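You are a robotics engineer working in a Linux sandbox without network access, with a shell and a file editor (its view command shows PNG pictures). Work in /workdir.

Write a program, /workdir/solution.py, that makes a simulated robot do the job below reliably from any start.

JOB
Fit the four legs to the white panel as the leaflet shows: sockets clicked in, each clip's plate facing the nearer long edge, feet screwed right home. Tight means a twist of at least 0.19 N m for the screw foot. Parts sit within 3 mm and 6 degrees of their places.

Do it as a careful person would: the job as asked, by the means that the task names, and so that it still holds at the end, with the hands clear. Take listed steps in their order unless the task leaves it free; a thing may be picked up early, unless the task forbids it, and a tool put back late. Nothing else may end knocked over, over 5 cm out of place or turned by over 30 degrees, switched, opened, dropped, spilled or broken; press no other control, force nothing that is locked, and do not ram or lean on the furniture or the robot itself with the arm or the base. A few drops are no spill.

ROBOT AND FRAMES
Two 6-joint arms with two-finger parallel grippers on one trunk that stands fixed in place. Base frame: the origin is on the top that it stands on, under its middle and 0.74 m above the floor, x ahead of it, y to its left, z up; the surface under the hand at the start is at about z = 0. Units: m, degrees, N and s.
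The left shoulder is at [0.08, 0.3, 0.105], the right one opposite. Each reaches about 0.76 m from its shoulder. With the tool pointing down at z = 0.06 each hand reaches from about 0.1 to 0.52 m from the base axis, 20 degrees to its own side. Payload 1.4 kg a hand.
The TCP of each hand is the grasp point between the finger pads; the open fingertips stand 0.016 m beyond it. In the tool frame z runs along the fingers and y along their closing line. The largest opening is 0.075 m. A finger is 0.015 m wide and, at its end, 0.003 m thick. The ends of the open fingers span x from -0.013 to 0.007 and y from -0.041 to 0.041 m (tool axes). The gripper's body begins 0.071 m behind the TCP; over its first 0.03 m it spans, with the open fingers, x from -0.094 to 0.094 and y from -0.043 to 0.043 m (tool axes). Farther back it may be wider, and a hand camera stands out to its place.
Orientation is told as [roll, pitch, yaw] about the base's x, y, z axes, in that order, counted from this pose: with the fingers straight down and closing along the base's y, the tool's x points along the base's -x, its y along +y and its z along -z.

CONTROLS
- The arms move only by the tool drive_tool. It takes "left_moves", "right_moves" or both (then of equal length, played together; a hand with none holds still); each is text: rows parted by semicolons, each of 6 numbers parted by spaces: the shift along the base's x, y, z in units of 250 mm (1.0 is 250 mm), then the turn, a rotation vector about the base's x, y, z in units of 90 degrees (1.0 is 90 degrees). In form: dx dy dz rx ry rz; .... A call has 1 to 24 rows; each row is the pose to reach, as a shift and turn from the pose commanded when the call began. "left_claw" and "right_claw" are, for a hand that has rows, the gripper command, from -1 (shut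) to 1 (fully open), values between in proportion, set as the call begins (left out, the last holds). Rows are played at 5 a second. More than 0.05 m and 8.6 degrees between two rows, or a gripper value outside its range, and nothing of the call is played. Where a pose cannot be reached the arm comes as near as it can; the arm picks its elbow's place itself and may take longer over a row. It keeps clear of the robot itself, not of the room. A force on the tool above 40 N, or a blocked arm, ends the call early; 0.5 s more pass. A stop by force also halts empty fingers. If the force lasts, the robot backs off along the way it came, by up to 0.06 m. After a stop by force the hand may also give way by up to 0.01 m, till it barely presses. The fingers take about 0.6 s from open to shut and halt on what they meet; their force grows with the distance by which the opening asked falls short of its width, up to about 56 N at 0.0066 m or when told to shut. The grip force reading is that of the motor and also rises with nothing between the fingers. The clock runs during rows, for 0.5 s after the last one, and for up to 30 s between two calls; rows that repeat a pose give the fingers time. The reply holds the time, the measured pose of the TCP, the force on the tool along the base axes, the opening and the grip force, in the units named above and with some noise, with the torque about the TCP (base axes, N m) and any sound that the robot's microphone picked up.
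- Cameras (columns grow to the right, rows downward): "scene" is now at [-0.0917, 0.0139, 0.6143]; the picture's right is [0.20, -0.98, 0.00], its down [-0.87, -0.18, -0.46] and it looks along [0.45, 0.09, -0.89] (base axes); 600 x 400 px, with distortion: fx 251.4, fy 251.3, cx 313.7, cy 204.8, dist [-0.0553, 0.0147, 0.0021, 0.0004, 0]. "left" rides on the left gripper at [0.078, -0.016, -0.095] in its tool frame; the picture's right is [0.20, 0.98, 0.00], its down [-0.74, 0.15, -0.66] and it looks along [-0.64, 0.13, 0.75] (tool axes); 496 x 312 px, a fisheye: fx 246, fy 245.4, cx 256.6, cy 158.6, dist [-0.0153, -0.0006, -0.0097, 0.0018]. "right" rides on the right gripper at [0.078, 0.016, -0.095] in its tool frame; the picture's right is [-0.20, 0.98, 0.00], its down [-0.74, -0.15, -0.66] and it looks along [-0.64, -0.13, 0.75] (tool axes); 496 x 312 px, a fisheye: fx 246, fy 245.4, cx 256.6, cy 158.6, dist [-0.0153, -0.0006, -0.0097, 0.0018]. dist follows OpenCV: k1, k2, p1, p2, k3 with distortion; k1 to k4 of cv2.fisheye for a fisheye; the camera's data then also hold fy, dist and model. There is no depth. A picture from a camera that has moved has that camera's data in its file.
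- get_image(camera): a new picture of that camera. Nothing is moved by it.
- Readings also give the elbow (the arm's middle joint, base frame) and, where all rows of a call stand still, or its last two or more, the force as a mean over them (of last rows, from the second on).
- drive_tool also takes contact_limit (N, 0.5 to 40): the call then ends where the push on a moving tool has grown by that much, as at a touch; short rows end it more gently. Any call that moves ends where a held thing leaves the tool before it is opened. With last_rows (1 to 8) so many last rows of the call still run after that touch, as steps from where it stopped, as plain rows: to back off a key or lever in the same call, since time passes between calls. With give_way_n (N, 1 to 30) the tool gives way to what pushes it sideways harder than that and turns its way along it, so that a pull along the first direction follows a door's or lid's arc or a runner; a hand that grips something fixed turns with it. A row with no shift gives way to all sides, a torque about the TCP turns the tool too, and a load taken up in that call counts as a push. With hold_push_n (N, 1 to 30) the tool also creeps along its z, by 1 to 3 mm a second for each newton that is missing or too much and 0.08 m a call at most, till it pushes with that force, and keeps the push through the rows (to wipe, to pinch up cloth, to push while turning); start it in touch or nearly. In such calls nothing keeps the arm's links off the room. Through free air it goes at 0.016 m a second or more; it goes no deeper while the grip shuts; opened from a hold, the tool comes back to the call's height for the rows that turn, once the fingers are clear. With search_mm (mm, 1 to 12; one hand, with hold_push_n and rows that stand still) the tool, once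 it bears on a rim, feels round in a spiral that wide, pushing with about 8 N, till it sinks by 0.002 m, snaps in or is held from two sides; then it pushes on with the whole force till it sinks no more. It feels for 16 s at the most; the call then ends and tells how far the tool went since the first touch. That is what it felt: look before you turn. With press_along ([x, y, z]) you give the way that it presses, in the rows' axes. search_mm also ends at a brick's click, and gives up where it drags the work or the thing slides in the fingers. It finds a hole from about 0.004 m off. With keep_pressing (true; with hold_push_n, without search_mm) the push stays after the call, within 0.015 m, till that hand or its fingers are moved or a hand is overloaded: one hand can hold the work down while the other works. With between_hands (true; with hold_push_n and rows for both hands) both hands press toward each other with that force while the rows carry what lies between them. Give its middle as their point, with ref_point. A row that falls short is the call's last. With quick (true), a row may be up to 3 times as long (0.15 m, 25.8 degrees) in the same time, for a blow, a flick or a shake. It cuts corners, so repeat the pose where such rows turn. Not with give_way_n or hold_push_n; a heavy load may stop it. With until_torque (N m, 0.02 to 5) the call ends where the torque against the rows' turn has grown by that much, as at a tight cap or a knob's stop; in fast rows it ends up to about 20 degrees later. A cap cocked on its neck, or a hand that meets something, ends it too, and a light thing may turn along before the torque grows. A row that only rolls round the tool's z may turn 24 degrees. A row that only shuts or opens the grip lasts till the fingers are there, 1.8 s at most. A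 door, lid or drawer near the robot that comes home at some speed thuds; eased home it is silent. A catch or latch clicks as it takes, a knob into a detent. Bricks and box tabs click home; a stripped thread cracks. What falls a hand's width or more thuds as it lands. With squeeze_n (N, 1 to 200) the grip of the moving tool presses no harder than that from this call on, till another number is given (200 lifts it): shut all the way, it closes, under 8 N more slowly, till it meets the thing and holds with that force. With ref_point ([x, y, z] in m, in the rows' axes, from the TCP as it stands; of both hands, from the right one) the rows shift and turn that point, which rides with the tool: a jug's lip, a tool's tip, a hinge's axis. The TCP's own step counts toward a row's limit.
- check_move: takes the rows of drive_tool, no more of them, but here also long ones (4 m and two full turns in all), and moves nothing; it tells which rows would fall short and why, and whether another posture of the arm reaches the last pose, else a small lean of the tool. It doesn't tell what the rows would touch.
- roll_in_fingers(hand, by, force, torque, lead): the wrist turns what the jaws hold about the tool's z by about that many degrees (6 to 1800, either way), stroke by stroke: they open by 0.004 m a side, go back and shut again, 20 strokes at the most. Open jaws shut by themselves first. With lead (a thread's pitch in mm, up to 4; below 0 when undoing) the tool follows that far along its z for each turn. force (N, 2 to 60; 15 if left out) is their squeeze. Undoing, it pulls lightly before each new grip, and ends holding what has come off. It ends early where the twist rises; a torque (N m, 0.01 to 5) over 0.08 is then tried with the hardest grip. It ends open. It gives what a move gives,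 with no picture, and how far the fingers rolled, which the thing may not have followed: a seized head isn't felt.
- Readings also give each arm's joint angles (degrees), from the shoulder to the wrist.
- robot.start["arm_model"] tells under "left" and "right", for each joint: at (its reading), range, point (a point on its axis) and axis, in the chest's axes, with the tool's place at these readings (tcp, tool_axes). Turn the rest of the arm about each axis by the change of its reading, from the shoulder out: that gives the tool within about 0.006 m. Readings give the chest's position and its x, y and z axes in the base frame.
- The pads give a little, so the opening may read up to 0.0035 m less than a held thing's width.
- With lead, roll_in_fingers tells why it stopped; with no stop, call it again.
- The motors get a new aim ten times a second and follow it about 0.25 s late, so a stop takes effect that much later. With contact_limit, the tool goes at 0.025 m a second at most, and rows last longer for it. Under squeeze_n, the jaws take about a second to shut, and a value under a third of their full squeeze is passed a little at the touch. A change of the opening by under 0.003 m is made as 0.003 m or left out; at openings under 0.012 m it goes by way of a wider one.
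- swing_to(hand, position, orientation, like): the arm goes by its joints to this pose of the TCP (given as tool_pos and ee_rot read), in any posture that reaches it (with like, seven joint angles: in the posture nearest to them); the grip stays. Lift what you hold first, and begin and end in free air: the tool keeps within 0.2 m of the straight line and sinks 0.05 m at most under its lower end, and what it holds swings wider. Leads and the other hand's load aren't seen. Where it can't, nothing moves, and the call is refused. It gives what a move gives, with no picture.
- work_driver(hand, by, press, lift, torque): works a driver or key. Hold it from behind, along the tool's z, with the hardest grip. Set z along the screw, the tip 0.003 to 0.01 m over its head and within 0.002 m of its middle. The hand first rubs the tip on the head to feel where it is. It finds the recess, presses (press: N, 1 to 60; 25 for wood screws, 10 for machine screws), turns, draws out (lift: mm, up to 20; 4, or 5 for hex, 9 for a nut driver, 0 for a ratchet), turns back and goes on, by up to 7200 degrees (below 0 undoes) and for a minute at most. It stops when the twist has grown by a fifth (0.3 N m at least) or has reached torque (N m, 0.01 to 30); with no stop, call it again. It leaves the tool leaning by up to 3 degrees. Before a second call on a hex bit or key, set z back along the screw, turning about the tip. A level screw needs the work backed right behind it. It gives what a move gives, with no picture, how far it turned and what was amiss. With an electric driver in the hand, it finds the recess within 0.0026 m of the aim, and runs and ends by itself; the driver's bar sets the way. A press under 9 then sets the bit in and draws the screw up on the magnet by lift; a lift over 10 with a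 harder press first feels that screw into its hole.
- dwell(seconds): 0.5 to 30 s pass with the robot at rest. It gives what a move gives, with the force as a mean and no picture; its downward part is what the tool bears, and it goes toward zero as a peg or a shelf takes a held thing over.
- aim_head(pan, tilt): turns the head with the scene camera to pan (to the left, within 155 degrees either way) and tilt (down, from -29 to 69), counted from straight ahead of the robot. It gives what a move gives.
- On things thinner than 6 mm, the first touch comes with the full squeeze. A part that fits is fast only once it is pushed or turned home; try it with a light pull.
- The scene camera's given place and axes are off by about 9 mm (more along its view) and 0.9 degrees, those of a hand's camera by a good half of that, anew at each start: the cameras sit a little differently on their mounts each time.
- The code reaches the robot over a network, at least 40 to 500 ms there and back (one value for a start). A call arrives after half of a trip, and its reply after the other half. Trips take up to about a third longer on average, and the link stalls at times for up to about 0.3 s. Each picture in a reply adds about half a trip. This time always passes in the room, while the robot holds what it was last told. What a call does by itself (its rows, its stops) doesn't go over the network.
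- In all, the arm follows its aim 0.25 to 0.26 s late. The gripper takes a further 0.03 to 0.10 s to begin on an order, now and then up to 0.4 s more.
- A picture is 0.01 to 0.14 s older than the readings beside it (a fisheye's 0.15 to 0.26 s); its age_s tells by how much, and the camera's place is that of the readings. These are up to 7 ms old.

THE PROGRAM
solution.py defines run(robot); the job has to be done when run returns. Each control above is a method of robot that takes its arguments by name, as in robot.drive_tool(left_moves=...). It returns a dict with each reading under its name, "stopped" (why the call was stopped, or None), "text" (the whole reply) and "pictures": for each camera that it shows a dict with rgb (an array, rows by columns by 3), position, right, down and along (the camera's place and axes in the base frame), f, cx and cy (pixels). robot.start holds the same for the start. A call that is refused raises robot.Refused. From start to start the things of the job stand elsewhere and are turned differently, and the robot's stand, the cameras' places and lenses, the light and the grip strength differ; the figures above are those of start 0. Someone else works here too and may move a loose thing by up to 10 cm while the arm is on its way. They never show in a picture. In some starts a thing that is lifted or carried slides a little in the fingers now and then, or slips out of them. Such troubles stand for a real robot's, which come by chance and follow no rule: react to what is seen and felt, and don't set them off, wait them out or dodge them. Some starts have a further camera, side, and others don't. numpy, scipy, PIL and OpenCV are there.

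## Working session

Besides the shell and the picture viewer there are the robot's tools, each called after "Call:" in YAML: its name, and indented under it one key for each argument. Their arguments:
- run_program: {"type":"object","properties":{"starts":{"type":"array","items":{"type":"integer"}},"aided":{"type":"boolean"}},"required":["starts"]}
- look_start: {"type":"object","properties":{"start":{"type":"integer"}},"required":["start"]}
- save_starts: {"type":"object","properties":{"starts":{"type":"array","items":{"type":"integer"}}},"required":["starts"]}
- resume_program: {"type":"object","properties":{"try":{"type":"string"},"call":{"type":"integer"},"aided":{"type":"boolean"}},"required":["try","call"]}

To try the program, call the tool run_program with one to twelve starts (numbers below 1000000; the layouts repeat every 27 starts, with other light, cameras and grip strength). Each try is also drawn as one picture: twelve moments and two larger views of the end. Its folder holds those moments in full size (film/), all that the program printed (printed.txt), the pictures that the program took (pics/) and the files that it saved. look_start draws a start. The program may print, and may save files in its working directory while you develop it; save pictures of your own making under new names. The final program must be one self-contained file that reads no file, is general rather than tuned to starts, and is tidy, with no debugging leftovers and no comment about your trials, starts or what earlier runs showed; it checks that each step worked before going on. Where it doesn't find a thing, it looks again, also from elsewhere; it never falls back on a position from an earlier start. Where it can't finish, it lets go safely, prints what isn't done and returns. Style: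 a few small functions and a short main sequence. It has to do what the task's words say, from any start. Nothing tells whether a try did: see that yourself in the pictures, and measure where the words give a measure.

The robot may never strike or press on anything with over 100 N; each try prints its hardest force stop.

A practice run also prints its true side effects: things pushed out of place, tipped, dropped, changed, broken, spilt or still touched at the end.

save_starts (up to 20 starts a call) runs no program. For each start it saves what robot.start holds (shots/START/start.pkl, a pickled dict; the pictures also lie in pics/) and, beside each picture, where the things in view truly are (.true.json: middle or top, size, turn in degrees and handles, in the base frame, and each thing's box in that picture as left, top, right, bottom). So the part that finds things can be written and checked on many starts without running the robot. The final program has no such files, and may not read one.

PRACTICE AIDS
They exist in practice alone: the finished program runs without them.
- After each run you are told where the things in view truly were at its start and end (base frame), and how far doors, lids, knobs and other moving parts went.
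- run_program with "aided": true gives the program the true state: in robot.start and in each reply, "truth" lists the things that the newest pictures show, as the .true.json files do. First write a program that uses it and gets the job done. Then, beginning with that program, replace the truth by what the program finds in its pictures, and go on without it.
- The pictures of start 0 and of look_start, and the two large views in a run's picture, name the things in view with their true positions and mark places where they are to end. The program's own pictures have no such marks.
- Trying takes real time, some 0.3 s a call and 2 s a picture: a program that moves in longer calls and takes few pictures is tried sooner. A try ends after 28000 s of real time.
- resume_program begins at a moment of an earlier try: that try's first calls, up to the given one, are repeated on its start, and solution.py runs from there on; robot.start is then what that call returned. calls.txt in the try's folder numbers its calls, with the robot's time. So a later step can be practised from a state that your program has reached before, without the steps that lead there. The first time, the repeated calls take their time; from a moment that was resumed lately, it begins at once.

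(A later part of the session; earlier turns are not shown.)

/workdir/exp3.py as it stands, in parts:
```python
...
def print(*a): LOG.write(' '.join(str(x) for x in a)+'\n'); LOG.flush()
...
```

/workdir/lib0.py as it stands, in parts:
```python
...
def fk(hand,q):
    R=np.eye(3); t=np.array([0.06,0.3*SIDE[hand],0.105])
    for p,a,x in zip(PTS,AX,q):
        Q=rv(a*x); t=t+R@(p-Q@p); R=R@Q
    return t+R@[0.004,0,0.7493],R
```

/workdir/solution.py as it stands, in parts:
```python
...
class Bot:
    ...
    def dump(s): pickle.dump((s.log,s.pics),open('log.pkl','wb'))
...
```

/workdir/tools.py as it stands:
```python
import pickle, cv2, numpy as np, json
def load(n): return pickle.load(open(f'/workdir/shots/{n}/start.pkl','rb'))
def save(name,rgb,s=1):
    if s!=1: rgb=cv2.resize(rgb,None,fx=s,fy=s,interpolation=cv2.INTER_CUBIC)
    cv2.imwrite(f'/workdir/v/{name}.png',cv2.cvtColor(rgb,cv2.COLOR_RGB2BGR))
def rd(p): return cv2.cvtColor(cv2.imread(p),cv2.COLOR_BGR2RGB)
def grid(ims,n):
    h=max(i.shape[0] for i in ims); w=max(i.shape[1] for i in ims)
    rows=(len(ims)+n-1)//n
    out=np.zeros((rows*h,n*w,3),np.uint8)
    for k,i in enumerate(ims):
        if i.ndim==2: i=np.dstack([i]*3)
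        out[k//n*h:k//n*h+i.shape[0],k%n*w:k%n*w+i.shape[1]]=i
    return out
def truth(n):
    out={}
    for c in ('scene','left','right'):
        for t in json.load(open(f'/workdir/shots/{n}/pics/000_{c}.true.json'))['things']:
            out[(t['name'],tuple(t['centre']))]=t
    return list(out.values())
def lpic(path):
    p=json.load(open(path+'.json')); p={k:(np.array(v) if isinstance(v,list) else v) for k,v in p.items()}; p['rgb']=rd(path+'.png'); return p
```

```bash
mkdir -p /workdir/src /workdir/old; cd /workdir; cp *.py old/; cat > src/a_geom.py <<'E'
"""Fits four legs (socket, tube, plinth clip and screw foot) to the white panel."""
import cv2
import numpy as np
from scipy import ndimage
from scipy.spatial.transform import Rotation


class Failed(Exception):
    """A step that could not be done."""


# ---------------------------------------------------------------- poses (4 x 4, metres and degrees)

def shift(x=0., y=0., z=0.):
    """The pose that shifts; arrays give a stack of poses."""
    pose = np.tile(np.eye(4), np.broadcast(x, y, z).shape + (1, 1))
    pose[..., 0, 3], pose[..., 1, 3], pose[..., 2, 3] = x, y, z
    return pose


def turn(x=0., y=0., z=0.):
    """The pose that turns by a rotation vector; arrays give a stack of poses."""
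    vector = np.stack(np.broadcast_arrays(x, y, z), -1)
    pose = np.tile(np.eye(4), vector.shape[:-1] + (1, 1))
    matrices = Rotation.from_rotvec(vector.reshape(-1, 3), degrees=True).as_matrix()
    pose[..., :3, :3] = matrices.reshape(vector.shape[:-1] + (3, 3))
    return pose


def place(pose):
    return pose[..., :3, 3]


def apply(pose, points):
    return np.asarray(points) @ pose[..., :3, :3].swapaxes(-1, -2) + pose[..., None, :3, 3]


def turn_between(a, b):
    """The rotation vector, in the base's axes, that leads from pose a to pose b."""
    return Rotation.from_matrix(b[..., :3, :3] @ a[..., :3, :3].swapaxes(-1, -2)).as_rotvec(degrees=True)


def norm(vectors):
    return np.linalg.norm(vectors, axis=-1)


def circle(radius, z=0., count=24, start=0, end=360):
    angles = np.radians(np.linspace(start, end, count, endpoint=False))
    return np.stack(np.broadcast_arrays(radius * np.cos(angles), radius * np.sin(angles), z), -1)


def lattice(*axes):
    return np.stack(np.meshgrid(*axes, indexing='ij'), -1).reshape(-1, len(axes))


def solve(residuals, x, rounds=4):
    """Gauss-Newton that discounts outliers. Unknowns and residuals are in units of their expected size."""
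    for _ in range(rounds):
        r = residuals(x)
        slopes = np.array([(residuals(x + step) - r) / 1e-3 for step in 1e-3 * np.eye(len(x))])
        weighted = slopes / (1 + (r / 2) ** 2)
        x = x - np.linalg.solve(weighted @ slopes.T + np.eye(len(x)), weighted @ r + x)
    return x


inv = np.linalg.inv

# ---------------------------------------------------------------- the arms' geometry

FINGERS_DOWN = turn(y=180)
SHOULDERS = {'left': np.array([0.06, 0.3, 0.105]), 'right': np.array([0.06, -0.3, 0.105])}
JOINT_RANGE = np.array([[-146, -88, 2, -88, -88, -118], [146, 118, 175, 88, 88, 118]])
LINKS = [shift(x=0.02), shift(z=0.264), shift(-0.06, 0, 0.245), shift(z=0.074), shift(), shift(0.044, 0, 0.1663)]


def link_poses(side, joints):
    """The poses at the ends of the six links; the last is the tool's."""
    pose, poses = shift(*SHOULDERS[side]), []
    for angle, axis, link in zip(np.moveaxis(joints, -1, 0), 'zyyyxz', LINKS):
        pose = pose @ turn(**{axis: angle}) @ link
        poses.append(pose)
    return poses


def tool_at(side, joints):
    return link_poses(side, joints)[-1]


def joints_for(side, tool):
    """The joint angles for a pose of the tool, or nan where the arm is too short."""
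    x, y, z = np.moveaxis(place(tool @ inv(LINKS[-1])) - SHOULDERS[side], -1, 0)
    swing = np.degrees(np.arctan2(y, x))
    wrist = (turn(z=-swing) @ tool)[..., :3, :3]
    pitch = np.arctan2(wrist[..., 0, 2], wrist[..., 2, 2]) % (2 * np.pi)
    x, z = np.hypot(x, y) - 0.02 - 0.074 * np.sin(pitch), z - 0.074 * np.cos(pitch)
    upper, lower = 0.264, np.hypot(0.06, 0.245)
    cosine = (x * x + z * z - upper ** 2 - lower ** 2) / (2 * upper * lower)
    bend = np.arccos(np.where(abs(cosine) <= 1, cosine, np.nan))
    shoulder = np.arctan2(x, z) - np.arctan2(lower * np.sin(bend), upper + lower * np.cos(bend))
    elbow = bend + np.arctan2(0.06, 0.245)
    return np.degrees(np.stack([np.radians(swing), shoulder, elbow, pitch - shoulder - elbow,
                                -np.arcsin(wrist[..., 1, 2].clip(-1, 1)),
                                np.arctan2(wrist[..., 1, 0], wrist[..., 1, 1])], -1))


def joint_room(joints):
    """Degrees left to the nearest end of a joint's range."""
    return np.nan_to_num(np.minimum(joints - JOINT_RANGE[0], JOINT_RANGE[1] - joints).min(-1), nan=-99)


E
cat > t1.py <<'E'
exec(open('src/a_geom.py').read())
import lib0,time
np.set_printoptions(precision=4,suppress=True,linewidth=170)
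rng=np.random.default_rng(0)
q=rng.uniform([-100,-30,40,0,-60,-110],[100,60,120,80,60,110],(1000,6))
t=time.time();T=tool_at('left',q);q2=joints_for('left',T);print(time.time()-t,np.nanpercentile(abs(q-q2).max(1),[50,90]))
print(T[0],lib0.fk('left',q[0]))
t=time.time()
for i in range(100): tool_at('left',q[0])
print(time.time()-t)
E
python t1.py; python -c "
from tools import *
s=load(0); print(s['arm_model']); print(s['text'])"
```

```text
0.003465414047241211 [0. 0.]
[[-0.0343 -0.6908  0.7223  0.3046]
 [ 0.8746 -0.3705 -0.3128  0.3518]
 [ 0.4837  0.621   0.6168  0.7799]
 [ 0.      0.      0.      1.    ]] (array([0.3046, 0.3518, 0.7799]), array([[-0.0343, -0.6908,  0.7223],
       [ 0.8746, -0.3705, -0.3128],
       [ 0.4837,  0.621 ,  0.6168]]))
0.009525775909423828
{'left': {'at': [0.42, 25.28, 0.0, 76.01, 80.17, 90.63, 0.57], 'range': [[-148.0, 173.0], [-88.0, 118.0], [0.0, 0.0], [2.0, 175.0], [-88.0, 88.0], [2.0, 178.0], [-118.0, 118.0]], 'point': [[0.06, 0.3, -0.0409], [0.08, 0.2998, 0.0], [0.08, 0.2998, 0.0], [0.1927, 0.299, 0.2388], [0.4447, 0.2971, 0.2496], [0.4823, 0.2969, 0.1747], [0.442, 0.2976, 0.1404]], 'axis': [[0.0, 0.0, -1.0], [0.0074, 1.0, 0.0], [0.0, 0.0, 0.0], [0.0074, 1.0, 0.0], [0.0074, 1.0, 0.0], [0.9997, -0.0074, -0.0254], [0.0253, -0.0112, 0.9996]], 'slides': [False, False, False, False, False, False, False], 'tcp': [0.3947, 0.2989, 0.0105], 'tool_axes': [[-0.9997, -0.0025, 0.0253], [-0.0022, 0.9999, 0.0113], [-0.0253, 0.0112, -0.9996]]}, 'right': {'at': [0.4, 26.11, 0.0, 73.59, 81.86, 89.52, 0.41], 'range': [[-148.0, 173.0], [-88.0, 118.0], [0.0, 0.0], [2.0, 175.0], [-88.0, 88.0], [2.0, 178.0], [-118.0, 118.0]], 'point': [[0.06, -0.3, -0.0409], [0.08, -0.2998, 0.0], [0.08, -0.2998, 0.0], [0.1962, -0.299, 0.2371], [0.4478, -0.2973, 0.2549], [0.4853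, -0.297, 0.1799], [0.4448, -0.297, 0.1457]], 'axis': [[0.0, 0.0, 1.0], [-0.007, 1.0, 0.0], [0.0, 0.0, 0.0], [-0.007, 1.0, 0.0], [-0.007, 1.0, 0.0], [-0.9996, -0.007, 0.0274], [-0.0275, 0.0083, -0.9996]], 'slides': [False, False, False, False, False, False, False], 'tcp': [0.3972, -0.2959, 0.0159], 'tool_axes': [[-0.9996, 0.0002, 0.0275], [0.0005, 1.0, 0.0083], [-0.0275, 0.0083, -0.9996]]}}
t: 0.0
left_tool_pos: [0.3947, 0.2991, 0.1156]
left_ee_rot: [0.6, 1.4, 0.1]
left_wrist_force: [0.0, 0.4, 0.2]
left_torque: [-0.04, -0.02, 0.02]
left_grip_width: 0.0749
left_gripper_force: 0.0
left_joint angles: [0.4, 25.3, 0.0, 76.0, 80.2, 90.6, 0.6]
left_elbow: [0.193, 0.299, 0.3442]
right_tool_pos: [0.3972, -0.2959, 0.1209]
right_ee_rot: [0.5, 1.6, 0.0]
right_wrist_force: [1.8, -0.2, 0.1]
right_torque: [0.01, 0.01, -0.02]
right_grip_width: 0.0749
right_gripper_force: 0.0
right_joint angles: [0.4, 26.1, 0.0, 73.6, 81.9, 89.5, 0.4]
right_elbow: [0.196, -0.2989, 0.3419]
chest position: [-0.0, -0.0, 0.1049]
chest axes: [[1.0, 0.0, 0.0], [0.0, 1.0, 0.0], [0.0, 0.0, 1.0]]
head pan, tilt: [11.5, 62.5]
```

```bash
cd /workdir; python -c "
from tools import *
print({(tuple(load(n)['arm_model'][h]['point'][0]),tuple(load(n)['chest position'])) for n in range(29) for h in ('left','right')})
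print([load(n)['head pan, tilt'] for n in range(29)]); print([list(load(n)['pictures']) for n in range(29) if len(load(n)['pictures'])>3])
print([ (round(load(n)['left_tool_pos'][0],2),round(load(n)['left_tool_pos'][2],2)) for n in range(29)])"
cat > src/b_view.py <<'E'
# ---------------------------------------------------------------- pictures

RED, BLUE = 0, 2


def sample(image, pixels):
    return ndimage.map_coordinates(image, [pixels[..., 1], pixels[..., 0]], order=1, mode='nearest')


def given_pose(picture):
    pose = shift(*picture['position'])
    pose[:3, :3] = np.transpose([picture['right'], picture['down'], picture['along']])
    return pose


class View:
    """A picture with its lens, its pose and a map of the pixels that show the room."""

    def __init__(self, picture, pose):
        self.lens, self.pose = picture, pose
        self.rgb = cv2.GaussianBlur(picture['rgb'].astype(np.float32), (0, 0), 0.7)
        rows, columns = np.indices(self.rgb.shape[:2])
        self.free = np.zeros(rows.shape, np.uint8)
        self.free[3:-3, 3:-3] = 1
        if picture['model'] == 'fisheye':
            self.free[np.hypot(columns - picture['cx'], rows - picture['cy']) > 0.98 * picture['f']] = 0

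    def project(self, points, pose=None):
        x, y, z = np.moveaxis(apply(inv(self.pose if pose is None else pose), points), -1, 0)
        k, radius = self.lens['dist'], np.hypot(x, y) + 1e-9
        if self.lens['model'] == 'fisheye':
            angle = np.minimum(np.arctan2(radius, z), 1.4)
            scale = angle * np.polyval([k[3], k[2], k[1], k[0], 1], angle ** 2) / radius
            x, y = x * scale, y * scale
        else:
            z = np.maximum(z, radius / 5)
            x, y, r2 = x / z, y / z, (radius / z) ** 2
            scale = np.polyval([k[4], k[1], k[0], 1], r2) + 2 * (k[2] * y + k[3] * x)
            x, y = x * scale + k[3] * r2, y * scale + k[2] * r2
        return np.stack([self.lens['cx'] + self.lens['f'] * x, self.lens['cy'] + self.lens['fy'] * y], -1)

    def shows(self, pixels):
        return sample(self.free, pixels) > 0

    def hide(self, points, margin=3):
        """Rules out the pixels of a convex body."""
        hull = cv2.convexHull(np.int32(self.project(points).round()))
        cv2.fillConvexPoly(self.free, hull, 0)
        cv2.polylines(self.free, [hull], True, 0, 2 * margin)

    def edges(self, points, outwards, along, reach, channel):
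        """Seeks a rise in brightness across an outline: gives the pixels, their normals and the rise."""
        pixels = self.project(points)
        tangents = self.project(points + 1e-4 * along) - pixels
        normals = tangents[:, ::-1] * [1, -1] / (norm(tangents)[:, None] + 1e-12)
        normals *= np.sign(((self.project(points + 1e-4 * outwards) - pixels) * normals).sum(1))[:, None]
        steps = np.arange(-reach - 1, reach + 1.1, 0.5)
        profile = sample(self.rgb[..., channel], pixels[:, None] + steps[:, None] * normals[:, None])
        rises = profile[:, 2:] - profile[:, :-2]
        best = rises[:, 1:-1].argmax(1) + 1
        before, peak, after = (rises[np.arange(len(best)), best + k] for k in (-1, 0, 1))
        offsets = steps[best + 1] + 0.25 * np.clip((before - after) / (before - 2 * peak + after - 1e-6), -2, 2)
        found = pixels + offsets[:, None] * normals
        sure = self.shows(pixels) & self.shows(found) & (peak >= np.maximum(before, after))
        return found, normals, peak * sure


E
cat > src/c_arm.py <<'E'
# ---------------------------------------------------------------- the arms

OPEN = 0.075
FINGER = [(0.016, -0.001, 0.003), (0, -0.015, 0.005), (-0.02, -0.035, 0.011), (-0.04, -0.06, 0.018),
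          (-0.055, -0.095, 0.026), (-0.085, -0.095, 0.028)]  # cross sections: z, back edge, thickness
FRICTION = np.array([0.2, 0.35, 0.5, 0.3, 0.3, 0.3])  # how far each joint trails its aim
BACKLASH = np.array([0.14, 0.01, 0.01, 0.02, 0.05, 0.05])  # play that the readings do not show


def box(xs, ys, zs):
    return lattice(xs, ys, zs)


def hand_blocks(width):
    """The fingers and their slide as convex blocks in the tool's frame."""
    blocks = [box([-0.095, 0.007], [-0.045, 0.045], [-0.085, -0.058])]
    for side in (-1, 1):
        cuts = [box([back, 0.007], side * (width / 2 + np.array([0, thick])), [z]) for z, back, thick in FINGER]
        blocks += [np.vstack(pair) for pair in zip(cuts, cuts[1:])]
    return blocks


def gravity_load(joints):
    """The torque that the arm's own weight puts on each joint."""
    shoulder, elbow, wrist = np.moveaxis(np.sin(np.radians(np.cumsum(joints[..., 1:4], -1) - [0, 14, 0])), -1, 0)
    loads = np.cumsum([1.6 * wrist, 5.1 * elbow, 8.4 * shoulder], 0)[::-1]
    return np.stack([0 * wrist, *loads, 0 * wrist, 0 * wrist], -1)


class Arm:
    """One arm. Its poses are true ones: the readings corrected by the calibration."""

    def __init__(self, robot, side):
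        self.robot, self.side = robot, side
        self.offsets, self.sag, self.play = np.zeros((3, 6))
        self.mount = np.eye(4)
        self.joints = self.aim = None
        self.read(robot.start, anew=True)

    def read(self, reply, anew=False):
        """Takes in a reply; anew tells that the robot has changed the aim by itself."""
        reading = shift(*reply[self.side + '_tool_pos'])
        reading[:3, :3] = Rotation.from_euler('xyz', reply[self.side + '_ee_rot'], degrees=True).as_matrix()
        joints = joints_for(self.side, reading @ FINGERS_DOWN)
        if self.joints is not None:
            self.play = np.clip(self.play + joints - self.joints, -BACKLASH, BACKLASH)
        self.joints, self.reply = joints, reply
        self.aim = joints if anew or reply['stopped'] else self.aim
        self.width = reply[self.side + '_grip_width']
        self.force = np.array(reply[self.side + '_wrist_force'])
        return reply

    def true_tool(self, joints):
        return tool_at(self.side, joints + self.offsets + self.sag * gravity_load(joints))

    @property
    def tool(self):
        return self.true_tool(self.joints - self.play)

    def readings_for(self, tool):
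        joints = joints_for(self.side, tool) - self.offsets
        return joints - self.sag * gravity_load(joints)

    def drive(self, aims, width=None, **options):
        """One call through the given joint aims."""
        start, poses = tool_at(self.side, self.aim), tool_at(self.side, np.array(aims))
        rows = np.hstack([(place(poses) - place(start)) / 0.25, turn_between(start, poses) / 90])
        options[self.side + '_moves'] = '; '.join(' '.join('%.6f' % value for value in row) for row in rows)
        if width is not None:
            options[self.side + '_claw'] = float(np.clip(2 * width / OPEN - 1, -1, 1))
        self.aim = aims[-1]
        return self.read(self.robot.drive_tool(**options))

    def follow(self, path, step=0.04, **options):
        """Goes through a list of joint angles; tells whether it got to the end."""
        corners = np.vstack([self.aim, path])
        fine = np.vstack([np.linspace(a, b, 40) for a, b in zip(corners, corners[1:])])
        poses = tool_at(self.side, fine)
        steps = np.maximum(norm(np.diff(place(poses), axis=0)) / step, norm(turn_between(poses[:-1], poses[1:])) / 7)
        way = np.r_[0, np.cumsum(steps)]
        marks = np.linspace(0, way[-1], int(way[-1]) + 2)[1:]
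        aims = np.transpose([np.interp(marks, way, column) for column in fine.T])
        for first in range(0, len(aims), 24):
            if self.drive(aims[first:first + 24], **options)['stopped']:
                return False
        return True

    def line_to(self, tool):
        """The joint angles along the straight way to a pose."""
        now, parts = self.tool, np.linspace(0, 1, 7)[1:, None]
        poses = turn(*(parts * turn_between(now, tool)).T) @ now
        poses[:, :3, 3] = place(now) + parts * (place(tool) - place(now))
        return self.readings_for(poses)

    def settle(self, tool, within=0.0007, tries=6):
        """Works the joints' friction off until the tool stands at the pose."""
        goal = self.readings_for(tool)
        for _ in range(tries):
            if norm(place(self.tool) - place(tool)) < within and norm(turn_between(self.tool, tool)) < 1:
                break
            error = goal - (self.joints - self.play)
            way = np.sign(error) * (abs(error) > 0.06)
            self.drive([self.aim + way * (abs(error) + np.maximum(0, 0.6 * FRICTION - way * (self.aim - self.joints)))])

    def grip(self, width, squeeze=200):
        self.drive([self.aim], width, squeeze_n=squeeze)

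    def look(self):
        """A view from the hand's camera, with the fingers ruled out."""
        self.drive([self.aim])
        picture = self.robot.get_image(camera=self.side)['pictures'][self.side]
        view = View(picture, None)
        view.joints = self.joints - self.play
        view.on_tool = inv(tool_at(self.side, self.joints)) @ given_pose(picture)
        view.width = self.width
        return self.locate(view)

    def camera_pose(self, view):
        return self.true_tool(view.joints) @ view.on_tool @ self.mount

    def locate(self, view, margin=3):
        view.pose, view.tool = self.camera_pose(view), self.true_tool(view.joints)
        for block in hand_blocks(view.width):
            view.hide(apply(view.tool, block), margin)
        return view


E
cat > t2.py <<'E'
for f in 'a_geom b_view c_arm'.split(): exec(open(f'src/{f}.py').read())
from tools import *
np.set_printoptions(precision=4,suppress=True,linewidth=170)
log,pics=pickle.load(open('runs/005_start26/log.pkl','rb'))
class R: pass
ims=[]
for p in pics[:3]+pics[45:48]:
    r=R(); r.start=p['reading']; a=Arm(r,p['hand']); v=View(p,None); v.joints=a.joints; v.on_tool=inv(a.tool)@given_pose(p); v.width=a.width
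    a.mount=inv(v.on_tool)@shift(*([-0.002,-0.0005,0.0035] if p['hand']=='left' else [0.002,0.0024,0.0026]))@v.on_tool
    a.locate(v,1); im=p['rgb'].copy(); im[cv2.Canny(v.free*255,1,1)>0]=(255,0,0); ims.append(im)
save('a',grid(ims,3))
E
python t2.py
```

```text
{((0.06, 0.3, -0.0409), (-0.0, -0.0002, 0.1051)), ((0.06, 0.3, -0.0409), (-0.0, -0.0, 0.105)), ((0.06, -0.3, -0.0409), (0.0, 0.0001, 0.1052)), ((0.06, -0.3, -0.0409), (-0.0, -0.0001, 0.105)), ((0.06, 0.3, -0.0409), (0.0001, -0.0001, 0.1049)), ((0.06, -0.3, -0.0409), (-0.0, -0.0002, 0.1051)), ((0.06, 0.3, -0.0409), (0.0001, 0.0, 0.1051)), ((0.06, -0.3, -0.0409), (-0.0, -0.0, 0.105)), ((0.06, 0.3, -0.0409), (-0.0001, -0.0, 0.1051)), ((0.06, 0.3, -0.0409), (-0.0002, 0.0001, 0.1051)), ((0.06, 0.3, -0.0409), (-0.0002, -0.0001, 0.105)), ((0.06, 0.3, -0.0409), (-0.0, -0.0001, 0.105)), ((0.06, 0.3, -0.0409), (0.0, -0.0, 0.1051)), ((0.06, 0.3, -0.0409), (-0.0, 0.0002, 0.105)), ((0.06, 0.3, -0.0409), (-0.0001, 0.0, 0.1049)), ((0.06, -0.3, -0.0409), (0.0001, -0.0001, 0.1049)), ((0.06, -0.3, -0.0409), (0.0001, 0.0, 0.1051)), ((0.06, 0.3, -0.0409), (0.0001, -0.0001, 0.105)), ((0.06, 0.3, -0.0409), (0.0001, 0.0, 0.1048)), ((0.06, -0.3, -0.0409), (-0.0001, -0.0, 0.1051)), ((0.06, -0.3, -0.0409), (-0.0002, 0.0001, 0.1051)), ((0.06, -0.3, -0.0409), (-0.0002, -0.0001, 0.105)), ((0.06, 0.3, -0.0409), (-0.0, -0.0001, 0.1048)), ((0.06, -0.3, -0.0409), (0.0, -0.0, 0.1051)), ((0.06, -0.3, -0.0409), (-0.0001, 0.0, 0.1049)), ((0.06, 0.3, -0.0409), (0.0001, 0.0, 0.105)), ((0.06, -0.3, -0.0409), (-0.0, 0.0002, 0.105)), ((0.06, 0.3, -0.0409), (-0.0, 0.0001, 0.1051)), ((0.06, -0.3, -0.0409), (0.0001, -0.0001, 0.105)), ((0.06, -0.3, -0.0409), (0.0001, 0.0, 0.1048)), ((0.06, 0.3, -0.0409), (-0.0, -0.0002, 0.105)), ((0.06, 0.3, -0.0409), (-0.0003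, 0.0, 0.1051)), ((0.06, -0.3, -0.0409), (-0.0, -0.0001, 0.1048)), ((0.06, 0.3, -0.0409), (0.0002, 0.0001, 0.1053)), ((0.06, 0.3, -0.0409), (-0.0002, -0.0, 0.105)), ((0.06, 0.3, -0.0409), (-0.0001, 0.0001, 0.1049)), ((0.06, 0.3, -0.0409), (-0.0, -0.0, 0.1049)), ((0.06, -0.3, -0.0409), (-0.0, 0.0001, 0.1051)), ((0.06, -0.3, -0.0409), (0.0001, 0.0, 0.105)), ((0.06, 0.3, -0.0409), (0.0, 0.0001, 0.1052)), ((0.06, -0.3, -0.0409), (-0.0003, 0.0, 0.1051)), ((0.06, -0.3, -0.0409), (-0.0, -0.0002, 0.105)), ((0.06, -0.3, -0.0409), (-0.0001, 0.0001, 0.1049)), ((0.06, -0.3, -0.0409), (0.0002, 0.0001, 0.1053)), ((0.06, -0.3, -0.0409), (-0.0, -0.0, 0.1049)), ((0.06, -0.3, -0.0409), (-0.0002, -0.0, 0.105))}
[[11.5, 62.5], [24.7, 66.6], [5.6, 56.8], [14.2, 60.7], [16.0, 55.3], [8.8, 66.6], [13.0, 57.8], [18.7, 61.1], [8.9, 52.8], [12.9, 57.2], [3.9, 55.5], [9.9, 59.8], [26.4, 63.7], [19.8, 54.9], [12.0, 52.3], [15.7, 61.6], [13.4, 63.7], [14.2, 55.0], [21.6, 59.4], [27.2, 59.9], [11.7, 59.8], [13.5, 54.5], [18.8, 57.6], [10.8, 60.9], [8.4, 62.9], [14.6, 55.3], [15.0, 58.3], [9.1, 58.9], [19.2, 57.9]]
[]
[(0.39, 0.12), (0.4, 0.12), (0.4, 0.11), (0.39, 0.12), (0.4, 0.13), (0.4, 0.12), (0.4, 0.13), (0.4, 0.11), (0.4, 0.12), (0.4, 0.11), (0.4, 0.12), (0.4, 0.13), (0.4, 0.12), (0.4, 0.12), (0.4, 0.11), (0.4, 0.13), (0.4, 0.11), (0.2, 0.11), (0.4, 0.12), (0.4, 0.13), (0.4, 0.12), (0.4, 0.14), (0.4, 0.11), (0.4, 0.11), (0.4, 0.12), (0.4, 0.13), (0.4, 0.11), (0.4, 0.12), (0.4, 0.12)]
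```

View /workdir/v/a.png

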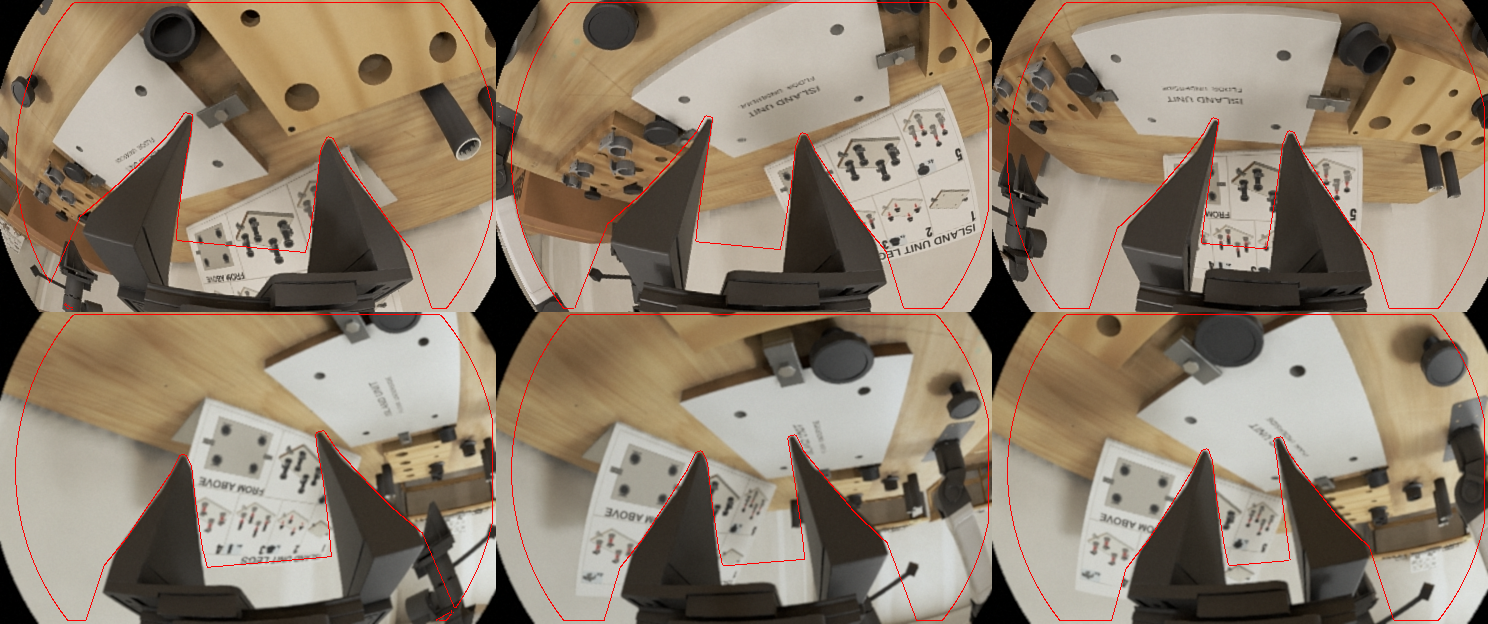

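```bash
cd /workdir; sed -i 's/\[-0.085, -0.058\])\]/[-0.085, -0.07])]/; s/> 0.98 \* picture/> 1.03 * picture/' src/c_arm.py src/b_view.py
cat > src/d_room.py <<'E'
# ---------------------------------------------------------------- keeping clear of things

def block(x, y, top, half_x=0., half_y=0., radius=0., yaw=0.):
    """An obstacle: an upright box with rounded corners that stands on the table."""
    return [x, y, top, half_x, half_y, radius, np.radians(yaw)]


def gaps(points, blocks):
    """The distance from each point to the nearest obstacle; below 0 inside."""
    x, y, z = np.moveaxis(np.asarray(points, np.float32), -1, 0)
    nearest = z
    for x0, y0, top, half_x, half_y, radius, yaw in np.array(blocks, np.float32):
        a = abs((x - x0) * np.cos(yaw) + (y - y0) * np.sin(yaw)) - half_x
        b = abs((y - y0) * np.cos(yaw) - (x - x0) * np.sin(yaw)) - half_y
        aside, above = np.sqrt(a.clip(0) ** 2 + b.clip(0) ** 2) - radius, z - top
        nearest = np.minimum(nearest, np.sqrt(aside.clip(0) ** 2 + above.clip(0) ** 2)
                             + np.maximum(aside, above).clip(None, 0))
    return nearest


def balls(start, end, radius, count):
    return np.c_[np.linspace(start, end, count), np.full(count, radius)]


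def finger_balls(width):
    """The fingers as balls (x, y, z, radius) in the tool's frame."""
    rows = []
    for side in (-1, 1):
        for z, back, thick in FINGER[:5]:
            y, count = side * (width + thick) / 2, 2 + int((0.007 - back) / 0.02)
            rows.append(balls([0.007 - thick / 2, y, z], [back + thick / 2, y, z], thick / 2, count))
    return np.vstack(rows)


def body_balls(side):
    """The rest of the hand, with its camera."""
    camera = [0.08, -0.016 * np.sign(SHOULDERS[side][1]), -0.1]
    return np.vstack([balls([x, -0.032, -0.084], [x, 0.032, -0.084], 0.014, 4) for x in (-0.005, -0.03, -0.058, -0.083)]
                     + [balls([-0.044, 0, -0.11], [-0.044, 0, -0.2], 0.036, 4),
                        balls([0.01, 0, -0.107], camera, 0.01, 4), balls(camera, camera, 0.022, 1)])


ARM_BALLS = {1: balls([0, 0, -0.2], [0, 0, 0], 0.05, 4), 2: balls([0, 0, -0.2], [0, 0, 0], 0.04, 5),
             3: balls([0, 0, 0], [-0.06, 0, 0], 0.038, 3)}  # by link
STANDS = [block(0, 0, 0.7, radius=0.045)] + [block(x, y, top, *size) for x, y, _ in SHOULDERS.values()
                                             for top, size in ((0.14, (0.015, 0.01, 0.035)), (0.02, (0.036, 0.1)))]


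def ball_gaps(poses, shape, blocks):
    return (gaps(apply(poses, shape[:, :3]), blocks) - shape[:, 3]).min(-1)


def clearance(arm, joints, blocks, width=OPEN, load=None):
    """How far the arm, and the balls of its load, stay from the obstacles."""
    links = link_poses(arm.side, joints + arm.offsets)
    shape = np.vstack([finger_balls(width), body_balls(arm.side)] + ([] if load is None else [load]))
    return np.min([ball_gaps(links[-1], shape, blocks + STANDS)]
                  + [ball_gaps(links[k], link, blocks + STANDS[:1]) for k, link in ARM_BALLS.items()], 0)


def plan_way(arm, goal, blocks, load=None):
    """Joint angles that lead to the goal through free air, by up to three random points between."""
    start, random = arm.joints, np.random.default_rng(0)
    parts = np.linspace(0, 1, 17)[:, None]
    ends = clearance(arm, np.array([start, goal]), blocks, arm.width, load)
    for vias, count in (0, 1), (1, 150), (2, 300), (2, 600), (3, 600):
        between = np.linspace(start, goal, vias + 2)[1:-1] if vias != 2 else np.array([start, goal])
        lifts = random.normal([0, -8, 15, -25, 0, 0], [10, 12, 15, 15, 12, 12], (count, vias, 6))
        between = np.clip(between + lifts * random.uniform(0.3, 1.5, (count, vias, 1)), *(JOINT_RANGE + [[4], [-4]]))
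        ways = np.concatenate([np.tile(start, (count, 1, 1)), between, np.tile(goal, (count, 1, 1))], 1)
        ways = ways[np.argsort((abs(np.diff(ways, axis=1)) @ [2, 2, 2, 1, 1, 0.5]).sum(1))]
        for group in np.array_split(ways, count // 25 + 1):
            steps = (group[:, :-1, None] * (1 - parts) + group[:, 1:, None] * parts).reshape(len(group), -1, 6)
            tips = place(tool_at(arm.side, steps))
            wanted = np.min([np.full(tips.shape[:2], 0.025), ends[0] - 0.002 + 0.2 * norm(tips - tips[:, :1]),
                             ends[1] - 0.002 + 0.2 * norm(tips - tips[:, -1:])], 0)
            free = (clearance(arm, steps, blocks, arm.width, load) >= wanted).all(1)
            if free.any():
                return group[free.argmax(), 1:]
    raise Failed('no free way for the %s arm' % arm.side)


def travel(arm, goal, blocks, load=None):
    if not arm.follow(plan_way(arm, goal, blocks, load)):
        raise Failed('the %s arm was stopped on its way: %s' % (arm.side, arm.reply['stopped']))


E
cat > src/e_cal.py <<'E'
# ---------------------------------------------------------------- the panel, and calibration on it

PANEL_TOP, PANEL_HALF = 0.018, (0.12, 0.15)
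HOLES = np.array([[0.07, -0.1, 0], [0.07, 0.1, 0], [-0.07, -0.1, 0], [-0.07, 0.1, 0]])
HOLE_RADIUS = 0.0073
CELL = 0.004
MAP = lattice(np.arange(-0.12, 0.72, CELL), np.arange(-0.68, 0.96, CELL)).reshape(210, -1, 2)


def map_points(z):
    return np.dstack([MAP, np.full(MAP.shape[:2], z)]).reshape(-1, 3)


def from_above(view, z):
    """The view's colours on a level map at height z, and the cells that it shows."""
    pixels = view.project(map_points(z)).reshape(MAP.shape).astype(np.float32)
    return cv2.remap(view.rgb, pixels, None, cv2.INTER_LINEAR), view.shows(pixels)


def head_view(robot, pan, tilt):
    robot.aim_head(pan=pan, tilt=tilt)
    picture = robot.get_image(camera='scene')['pictures']['scene']
    return View(picture, given_pose(picture))


def find_panel(view):
    """The rough pose of the white oblong with wood around it, or None."""
    rgb, seen = from_above(view, PANEL_TOP)
    blue = rgb[..., BLUE] / (rgb[..., RED] + 1)
    wood = np.median(blue[seen & (MAP[..., 0] > 0) & (MAP[..., 0] < 0.45) & (abs(MAP[..., 1]) < 0.5)])
    white = np.float32(seen & (blue > 1.35 * wood) & (rgb[..., RED] > 0.6 * np.median(rgb[seen][:, RED])))
    cells = np.c_[lattice(*[np.arange(-50, 51) * CELL] * 2), np.zeros(101 ** 2)]
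    fits = []
    for yaw in range(-20, 21, 2):
        beyond = (abs(apply(turn(z=-yaw), cells)[:, :2]) - PANEL_HALF).max(1).reshape(101, 101)
        inside, around = (beyond < 0) & (beyond > -0.03), (beyond > 0) & (beyond < 0.025)
        score = cv2.filter2D(white, -1, inside / inside.sum() - around / around.sum(), borderType=cv2.BORDER_CONSTANT)
        fits.append((score.max(), yaw, *MAP.reshape(-1, 2)[score.argmax()]))
    score, yaw, x, y = max(fits)
    return shift(x, y, PANEL_TOP) @ turn(z=yaw) if score > 0.5 else None


def panel_outline(panel, eye):
    """Points on the holes' rims and the panel's edges, with the ways to the white side and along them."""
    rim = circle(1, count=16)
    points, inwards = [hole + HOLE_RADIUS * rim for hole in HOLES], [rim] * 4
    for axis, sign in (0, 1), (0, -1), (1, 1), (1, -1):
        out, along = sign * np.eye(3)[axis], np.eye(3)[1 - axis]
        steps = np.linspace(0.03, PANEL_HALF[1 - axis] - 0.01, 10)
        if axis == 1 or (place(inv(panel) @ eye) - PANEL_HALF[axis] * out) @ out < 0:  # the long sides are white too
            points.append(PANEL_HALF[axis] * out + np.r_[steps, -steps][:, None] * along)
            inwards.append(np.tile(-out, (20, 1)))
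    return np.vstack(points), np.vstack(inwards), np.cross(np.vstack(inwards), [0, 0, 1])


def panel_edges(view, panel, reach):
    """Measures the panel's outline: points in its frame, the pixels where they show and the normals there."""
    points, inwards, along = panel_outline(panel, view.pose)
    rotation = panel[:3, :3].T
    found, normals, rise = view.edges(apply(panel, points), inwards @ rotation, along @ rotation, reach, BLUE)
    return points[rise > 8], found[rise > 8], normals[rise > 8]


def panel_holes(view, panel, reach):
    """As panel_edges, for the holes' middles alone, which can be told from much farther off."""
    blue = view.rgb[..., BLUE]
    around = cv2.morphologyEx(blue, cv2.MORPH_CLOSE, cv2.getStructuringElement(cv2.MORPH_ELLIPSE, (29, 29)))
    _, labels, stats, middles = cv2.connectedComponentsWithStats(np.uint8(blue < 0.72 * around))
    spots = [np.full(2, -999.)]
    for k, (_, _, width, height, area) in enumerate(stats):
        if 12 < area < 600 and area > 0.55 * width * height:
            ring = sample(blue, middles[k] + circle(max(width, height) / 2 + 4)[:, :2])
            if ring.std() < 0.08 * ring.mean() and ring.mean() > np.percentile(blue, 60):
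                spots.append(middles[k])
    spots, expected = np.array(spots), view.project(apply(panel, HOLES))
    slides = (spots[:, None] - expected).reshape(-1, 2)
    misses = norm(expected[:, None] + slides[:, None, None] - spots)
    best = np.argmin(misses.min(2).clip(0, 15).sum(1) + 10 * (norm(slides) / reach) ** 2)
    met = misses[best].min(1) < 15
    met &= met.sum() >= 3
    found = spots[misses[best].argmin(1)[met]]
    return np.repeat(HOLES[met], 2, 0), np.repeat(found, 2, 0), np.tile(np.eye(2), (met.sum(), 1))


def fingertips(arm, views):
    """The tips of the open fingers in the tool's frame, and their pixels: what stays dark in all views."""
    tips = np.array([[0.007, side * (OPEN / 2 + 0.001), 0.016] for side in (-1, 1)])
    still, pixels = np.percentile([view.rgb[..., RED] for view in views], 70, axis=0).astype(np.float32), []
    for corner in np.int32(views[0].project(tips, views[0].on_tool)) - [45, 30]:
        patch = cv2.resize(still[corner[1]:corner[1] + 80, corner[0]:corner[0] + 90], None, fx=4, fy=4)
        labels = ndimage.label(patch < (np.percentile(patch[-20:], 10) + np.percentile(patch[:160], 60)) / 2)[0]
        rows, columns = np.nonzero(labels == np.bincount(labels[-1])[1:].argmax() + 1)
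        pixels.append(corner + np.array([columns[rows < rows.min() + 8].mean(), rows.min() - 0.5]) / 4 - 0.375)
    return tips, np.array(pixels)


def calibration_postures(arm, panel, blocks, lens, count):
    """Postures, as unlike as may be, from which the hand's camera sees all four holes."""
    bearing = np.degrees(np.arctan2(*(place(panel) - SHOULDERS[arm.side])[1::-1]))
    joints = np.random.default_rng(1).uniform([bearing - 50, -50, 30, 30, -40, -100], [bearing + 50, 50, 130, 84, 40, 100],
                                              (30000, 6))
    cameras = tool_at(arm.side, joints) @ lens.on_tool
    pixels = lens.project(apply(panel, HOLES), cameras)
    roomy = ndimage.distance_transform_edt(lens.free) > 12
    good = sample(np.uint8(roomy), pixels).all(1) & (place(cameras)[:, 2] < 0.3)
    good &= norm(place(cameras) - place(panel)) < 0.42
    joints = joints[good]
    joints = joints[clearance(arm, joints, blocks) > 0.03]
    if len(joints) < count:
        raise Failed('the %s hand has no view of the panel' % arm.side)
    chosen = [np.argmin(norm(joints - arm.joints))]
    while len(chosen) < count:
        chosen.append(norm((joints[:, None] - joints[chosen]) / joints.std(0)).min(1).argmax())
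    return sorted(joints[chosen], key=lambda q: q[5])


def calibrate(views, rough):
    """Fits each arm's joint offsets, sag and camera mount to its views of the panel; gives the panel's pose."""
    tips = {arm: fingertips(arm, views[arm]) for arm in views}

    def adopt(x):
        for arm, own in zip(views, x[3:].reshape(-1, 15)):
            arm.offsets = own[:6] * [1.5, 0.7, 1, 2, 2, 3.5]
            arm.sag = np.r_[0, [0.02, 0.2, 0.6] + own[6:9] * [0.04, 0.15, 0.3], 0, 0]
            arm.mount = shift(*own[9:12] * 0.004) @ turn(*own[12:] * 0.5)
        return shift(*x[:2] * 0.01) @ rough @ turn(z=x[2] * 2)

    def residuals(x):
        panel = adopt(x)
        misses = [((view.project(apply(panel, points), arm.camera_pose(view)) - found) * normals).sum(1) / noise
                  for arm, view, (points, found, normals) in marks]
        return np.concatenate(misses + [(views[arm][0].project(points, views[arm][0].on_tool @ arm.mount) - found).ravel()
                                        / min(noise, 1) * 3 for arm, (points, found) in tips.items()])

    x = np.zeros(3 + 15 * len(views))
    for measure, reach, noise in (panel_holes, 40, 8), (panel_holes, 15, 2), (panel_edges, 4, 1), (panel_edges, 2, 0.7):
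        panel = adopt(x)
        marks = [(arm, view, measure(view, panel, reach)) for arm in views for view in views[arm]]
        x = solve(residuals, x)
        panel = adopt(x)
        for arm, view, _ in marks:
            view.pose = arm.camera_pose(view)
    misses = abs(residuals(x))
    DEBUG('cal', np.median(misses) * noise, len(misses), adopt(x)[:3], [(a.offsets, a.sag, place(a.mount), turn_between(np.eye(4), a.mount)) for a in views], misses[-8:])
    if np.median(misses) > 1 or len(misses) < 50 * len(marks):
        raise Failed('the hands\' views of the panel do not agree')
    return adopt(x)


E
cat > src/z_debug.py <<'E'
import pickle, time
np.set_printoptions(precision=4, suppress=True, linewidth=200)
_LOG = []
def DEBUG(*a):
    if not _LOG: _LOG.append(open('log.txt', 'w'))
    _LOG[0].write(' '.join(('%.4f' % x if isinstance(x, (float, np.floating)) else str(x)) for x in a) + '\n'); _LOG[0].flush()
def DUMP(name, thing):
    pickle.dump(thing, open(name + '.pkl', 'wb'))
def slim(v): return dict(v.__dict__, rgb=None, free=None)
E
cat > x1.py <<'E'
UNSEEN = [block(0.3, 0.1, 0.1, 1, 1), block(0.8, 0.1, 0.28, 0.33, 0.45)]
def park(arm): return np.array([55 * np.sign(SHOULDERS[arm.side][1]), 0, 85, 60, 0, 0.])
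def setup(robot):
    arms = left, right = Arm(robot, 'left'), Arm(robot, 'right')
    for arm in arms:
        arm.follow([arm.joints + [0, -15, 15, -10, 0, 0]])
        travel(arm, park(arm), UNSEEN)
    sv = head_view(robot, 15, 58)
    rough = find_panel(sv); DEBUG('rough', rough[:3])
    views = {}
    for arm, count in (right, 7), (left, 10):
        views[arm] = []
        for q in calibration_postures(arm, rough, UNSEEN, arm.look(), count):
            travel(arm, q, UNSEEN); views[arm].append(arm.look()); DEBUG(q, place(arm.tool))
        if arm is right: travel(arm, park(arm), UNSEEN)
    DUMP('cal', (rough, slim(sv), {a.side: [slim(v) for v in views[a]] for a in views}))
    t = time.time(); panel = calibrate(views, rough); DEBUG('time', time.time() - t)
    return left, right, panel
E
cat > x2.py <<'E'
def run(robot):
    setup(robot)
E
cat src/{a,b,c,d,e,z}_*.py x1.py x2.py > solution.py; python -c "import solution"
```

```text
(no output)
```

Call:
run_program:
  starts: [0,17,12]
  aided: true

```text
start 0: the program crashed; ended at 1 s after 1 calls; force stops 0; side effects: none; picture: runs/007_start0/film.png
truly, at the start (base frame, m): leg tube middle [0.125, 0.189, 0.048], turned -131.0 degrees; plinth clip middle [0.259, -0.095, 0.035], turned -90.0 degrees; leg tube middle [0.393, 0.677, 0.048], turned 156.0 degrees; plinth clip middle [0.262, -0.171, 0.035], turned -80.0 degrees; leg tube middle [0.189, 0.696, 0.048], turned 146.0 degrees; plinth clip middle [0.259, -0.245, 0.035], turned -90.0 degrees; leg tube middle [0.482, 0.544, 0.048], turned 68.0 degrees; plinth clip middle [0.287, -0.333, 0.038], turned 174.0 degrees; leg socket middle [0.293, 0.329, 0.02], turned -53.0 degrees; screw foot middle [0.409, -0.085, 0.02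], turned 80.0 degrees; screw foot middle [0.209, -0.016, 0.019], turned 143.0 degrees; leg socket middle [0.357, 0.473, 0.034], turned 44.0 degrees; screw foot middle [0.435, -0.28, 0.019], turned 100.0 degrees; leg socket middle [0.265, 0.62, 0.034], turned -90.0 degrees; screw foot middle [0.369, -0.441, 0.019], turned -101.0 degrees; leaflet middle [0.641, 0.038, 0.133], turned -105.0 degrees
truly, at the end (base frame, m): leg tube middle [0.125, 0.189, 0.048], turned -131.0 degrees; plinth clip middle [0.259, -0.095, 0.035], turned -90.0 degrees; leg tube middle [0.393, 0.677, 0.048], turned 156.0 degrees; plinth clip middle [0.262, -0.171, 0.035], turned -80.0 degrees; leg tube middle [0.189, 0.696, 0.048], turned 146.0 degrees; plinth clip middle [0.259, -0.245, 0.035], turned -90.0 degrees; leg tube middle [0.482, 0.544, 0.048], turned 68.0 degrees; plinth clip middle [0.287, -0.333, 0.038], turned 174.0 degrees; leg socket middle [0.293, 0.329, 0.02], turned -53.0 degrees; screw foot middle [0.409, -0.085, 0.02], turned 80.0 degrees; screw foot middle [0.209, -0.016, 0.019], turned 143.0 degrees; leg socket middle [0.357, 0.473, 0.034], turned 44.0 degrees; screw foot middle [0.435, -0.28, 0.019], turned 100.0 degrees; leg socket middle [0.265, 0.62, 0.034], turned -90.0 degrees; screw foot middle [0.369, -0.441, 0.019], turned -101.0 degrees; leaflet middle [0.641, 0.038, 0.133], turned -105.0 degrees
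Traceback (most recent call last):
  File "solution.py", line 569, in run
    setup(robot)
    ~~~~~^^^^^^^
  File "solution.py", line 556, in setup
    travel(arm, park(arm), UNSEEN)
    ~~~~~~^^^^^^^^^^^^^^^^^^^^^^^^
  File "solution.py", line 388, in travel
    if not arm.follow(plan_way(arm, goal, blocks, load)):
                      ~~~~~~~~^^^^^^^^^^^^^^^^^^^^^^^^^
  File "solution.py", line 384, in plan_way
    raise Failed('no free way for the %s arm' % arm.side)
<run_path>.Failed: no free way for the left arm

start 17: the program crashed; ended at 1 s after 1 calls; force stops 0; side effects: none; picture: runs/007_start17/film.png
truly, at the start (base frame, m): leg tube middle [0.476, 0.363, 0.048], turned 44.0 degrees; plinth clip middle [0.259, -0.145, 0.035], turned -90.0 degrees; leg tube middle [0.073, 0.506, 0.048], turned -152.0 degrees; plinth clip middle [0.262, -0.221, 0.035], turned -88.0 degrees; leg tube middle [0.514, 0.519, 0.048], turned -113.0 degrees; plinth clip middle [0.261, -0.294, 0.035], turned -93.0 degrees; leg tube middle [0.411, 0.464, 0.048], turned 156.0 degrees; plinth clip middle [0.259, -0.37, 0.035], turned -90.0 degrees; leg socket middle [0.196, 0.331, 0.02], turned 39.0 degrees; screw foot middle [0.43, -0.176, 0.019], turned 26.0 degrees; leg socket middle [0.205, 0.417, 0.022], turned -118.0 degrees; screw foot middle [0.424, -0.34, 0.019], turned 76.0 degrees; leg socket middle [0.265, 0.495, 0.034], turned -90.0 degrees; screw foot middle [0.148, -0.085, 0.019], turned 98.0 degrees; screw foot middle [0.154, -0.248, 0.019], turned -148.0 degrees; leaflet middle [0.642, 0.066, 0.133], turned -72.0 degrees
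truly, at the end (base frame, m): leg tube middle [0.476, 0.363, 0.048], turned 44.0 degrees; plinth clip middle [0.259, -0.145, 0.035], turned -90.0 degrees; leg tube middle [0.073, 0.506, 0.048], turned -152.0 degrees; plinth clip middle [0.262, -0.221, 0.035], turned -88.0 degrees; leg tube middle [0.514, 0.519, 0.048], turned -113.0 degrees; plinth clip middle [0.261, -0.294, 0.035], turned -93.0 degrees; leg tube middle [0.411, 0.464, 0.048], turned 156.0 degrees; plinth clip middle [0.259, -0.37, 0.035], turned -90.0 degrees; leg socket middle [0.196, 0.331, 0.02], turned 39.0 degrees; screw foot middle [0.43, -0.176, 0.019], turned 26.0 degrees; leg socket middle [0.205, 0.417, 0.022], turned -118.0 degrees; screw foot middle [0.424, -0.34, 0.019], turned 76.0 degrees; leg socket middle [0.265, 0.495, 0.034], turned -90.0 degrees; screw foot middle [0.148, -0.085, 0.019], turned 98.0 degrees; screw foot middle [0.154, -0.248, 0.019], turned -148.0 degrees; leaflet middle [0.642, 0.066, 0.133], turned -72.0 degrees
Traceback (most recent call last):
  File "solution.py", line 569, in run
    setup(robot)
    ~~~~~^^^^^^^
  File "solution.py", line 556, in setup
    travel(arm, park(arm), UNSEEN)
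    ~~~~~~^^^^^^^^^^^^^^^^^^^^^^^^
  File "solution.py", line 388, in travel
    if not arm.follow(plan_way(arm, goal, blocks, load)):
                      ~~~~~~~~^^^^^^^^^^^^^^^^^^^^^^^^^
  File "solution.py", line 384, in plan_way
    raise Failed('no free way for the %s arm' % arm.side)
<run_path>.Failed: no free way for the left arm

start 12: the program crashed; ended at 1 s after 1 calls; force stops 0; side effects: none; picture: runs/007_start12/film.png
truly, at the start (base frame, m): leg tube middle [0.449, 0.416, 0.048], turned -33.0 degrees; plinth clip middle [0.259, 0.005, 0.035], turned -90.0 degrees; plinth clip middle [0.286, -0.074, 0.039], turned -51.0 degrees; leg tube middle [0.201, 0.629, 0.048], turned 20.0 degrees; plinth clip middle [0.365, -0.084, 0.035], turned 99.0 degrees; leg tube middle [0.014, 0.474, 0.048], turned -21.0 degrees; plinth clip middle [0.259, -0.22, 0.035], turned -90.0 degrees; leg socket middle [0.265, 0.495, 0.034], turned -90.0 degrees; screw foot middle [0.142, 0.07, 0.019], turned 170.0 degrees; leg socket middle [0.414, 0.542, 0.022], turned 130.0 degrees; screw foot middle [0.437, 0.036, 0.019], turned 38.0 degrees; leg socket middle [0.265, 0.645, 0.034], turned -90.0 degrees; screw foot middle [0.172, -0.235, 0.019], turned -4.0 degrees; leg socket middle [0.363, 0.727, 0.034], turned 23.0 degrees; screw foot middle [0.402, -0.272, 0.02], turned 138.0 degrees; leaflet middle [0.608, 0.209, 0.133], turned -84.0 degrees
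truly, at the end (base frame, m): leg tube middle [0.449, 0.416, 0.048], turned -33.0 degrees; plinth clip middle [0.259, 0.005, 0.035], turned -90.0 degrees; plinth clip middle [0.286, -0.074, 0.039], turned -51.0 degrees; leg tube middle [0.201, 0.629, 0.048], turned 20.0 degrees; plinth clip middle [0.365, -0.084, 0.035], turned 99.0 degrees; leg tube middle [0.014, 0.474, 0.048], turned -21.0 degrees; plinth clip middle [0.259, -0.22, 0.035], turned -90.0 degrees; leg socket middle [0.265, 0.495, 0.034], turned -90.0 degrees; screw foot middle [0.142, 0.07, 0.019], turned 170.0 degrees; leg socket middle [0.414, 0.542, 0.022], turned 130.0 degrees; screw foot middle [0.437, 0.036, 0.019], turned 38.0 degrees; leg socket middle [0.265, 0.645, 0.034], turned -90.0 degrees; screw foot middle [0.172, -0.235, 0.019], turned -4.0 degrees; leg socket middle [0.363, 0.727, 0.034], turned 23.0 degrees; screw foot middle [0.402, -0.272, 0.02], turned 138.0 degrees; leaflet middle [0.608, 0.209, 0.133], turned -84.0 degrees
Traceback (most recent call last):
  File "solution.py", line 569, in run
    setup(robot)
    ~~~~~^^^^^^^
  File "solution.py", line 556, in setup
    travel(arm, park(arm), UNSEEN)
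    ~~~~~~^^^^^^^^^^^^^^^^^^^^^^^^
  File "solution.py", line 388, in travel
    if not arm.follow(plan_way(arm, goal, blocks, load)):
                      ~~~~~~~~^^^^^^^^^^^^^^^^^^^^^^^^^
  File "solution.py", line 384, in plan_way
    raise Failed('no free way for the %s arm' % arm.side)
<run_path>.Failed: no free way for the left arm
```

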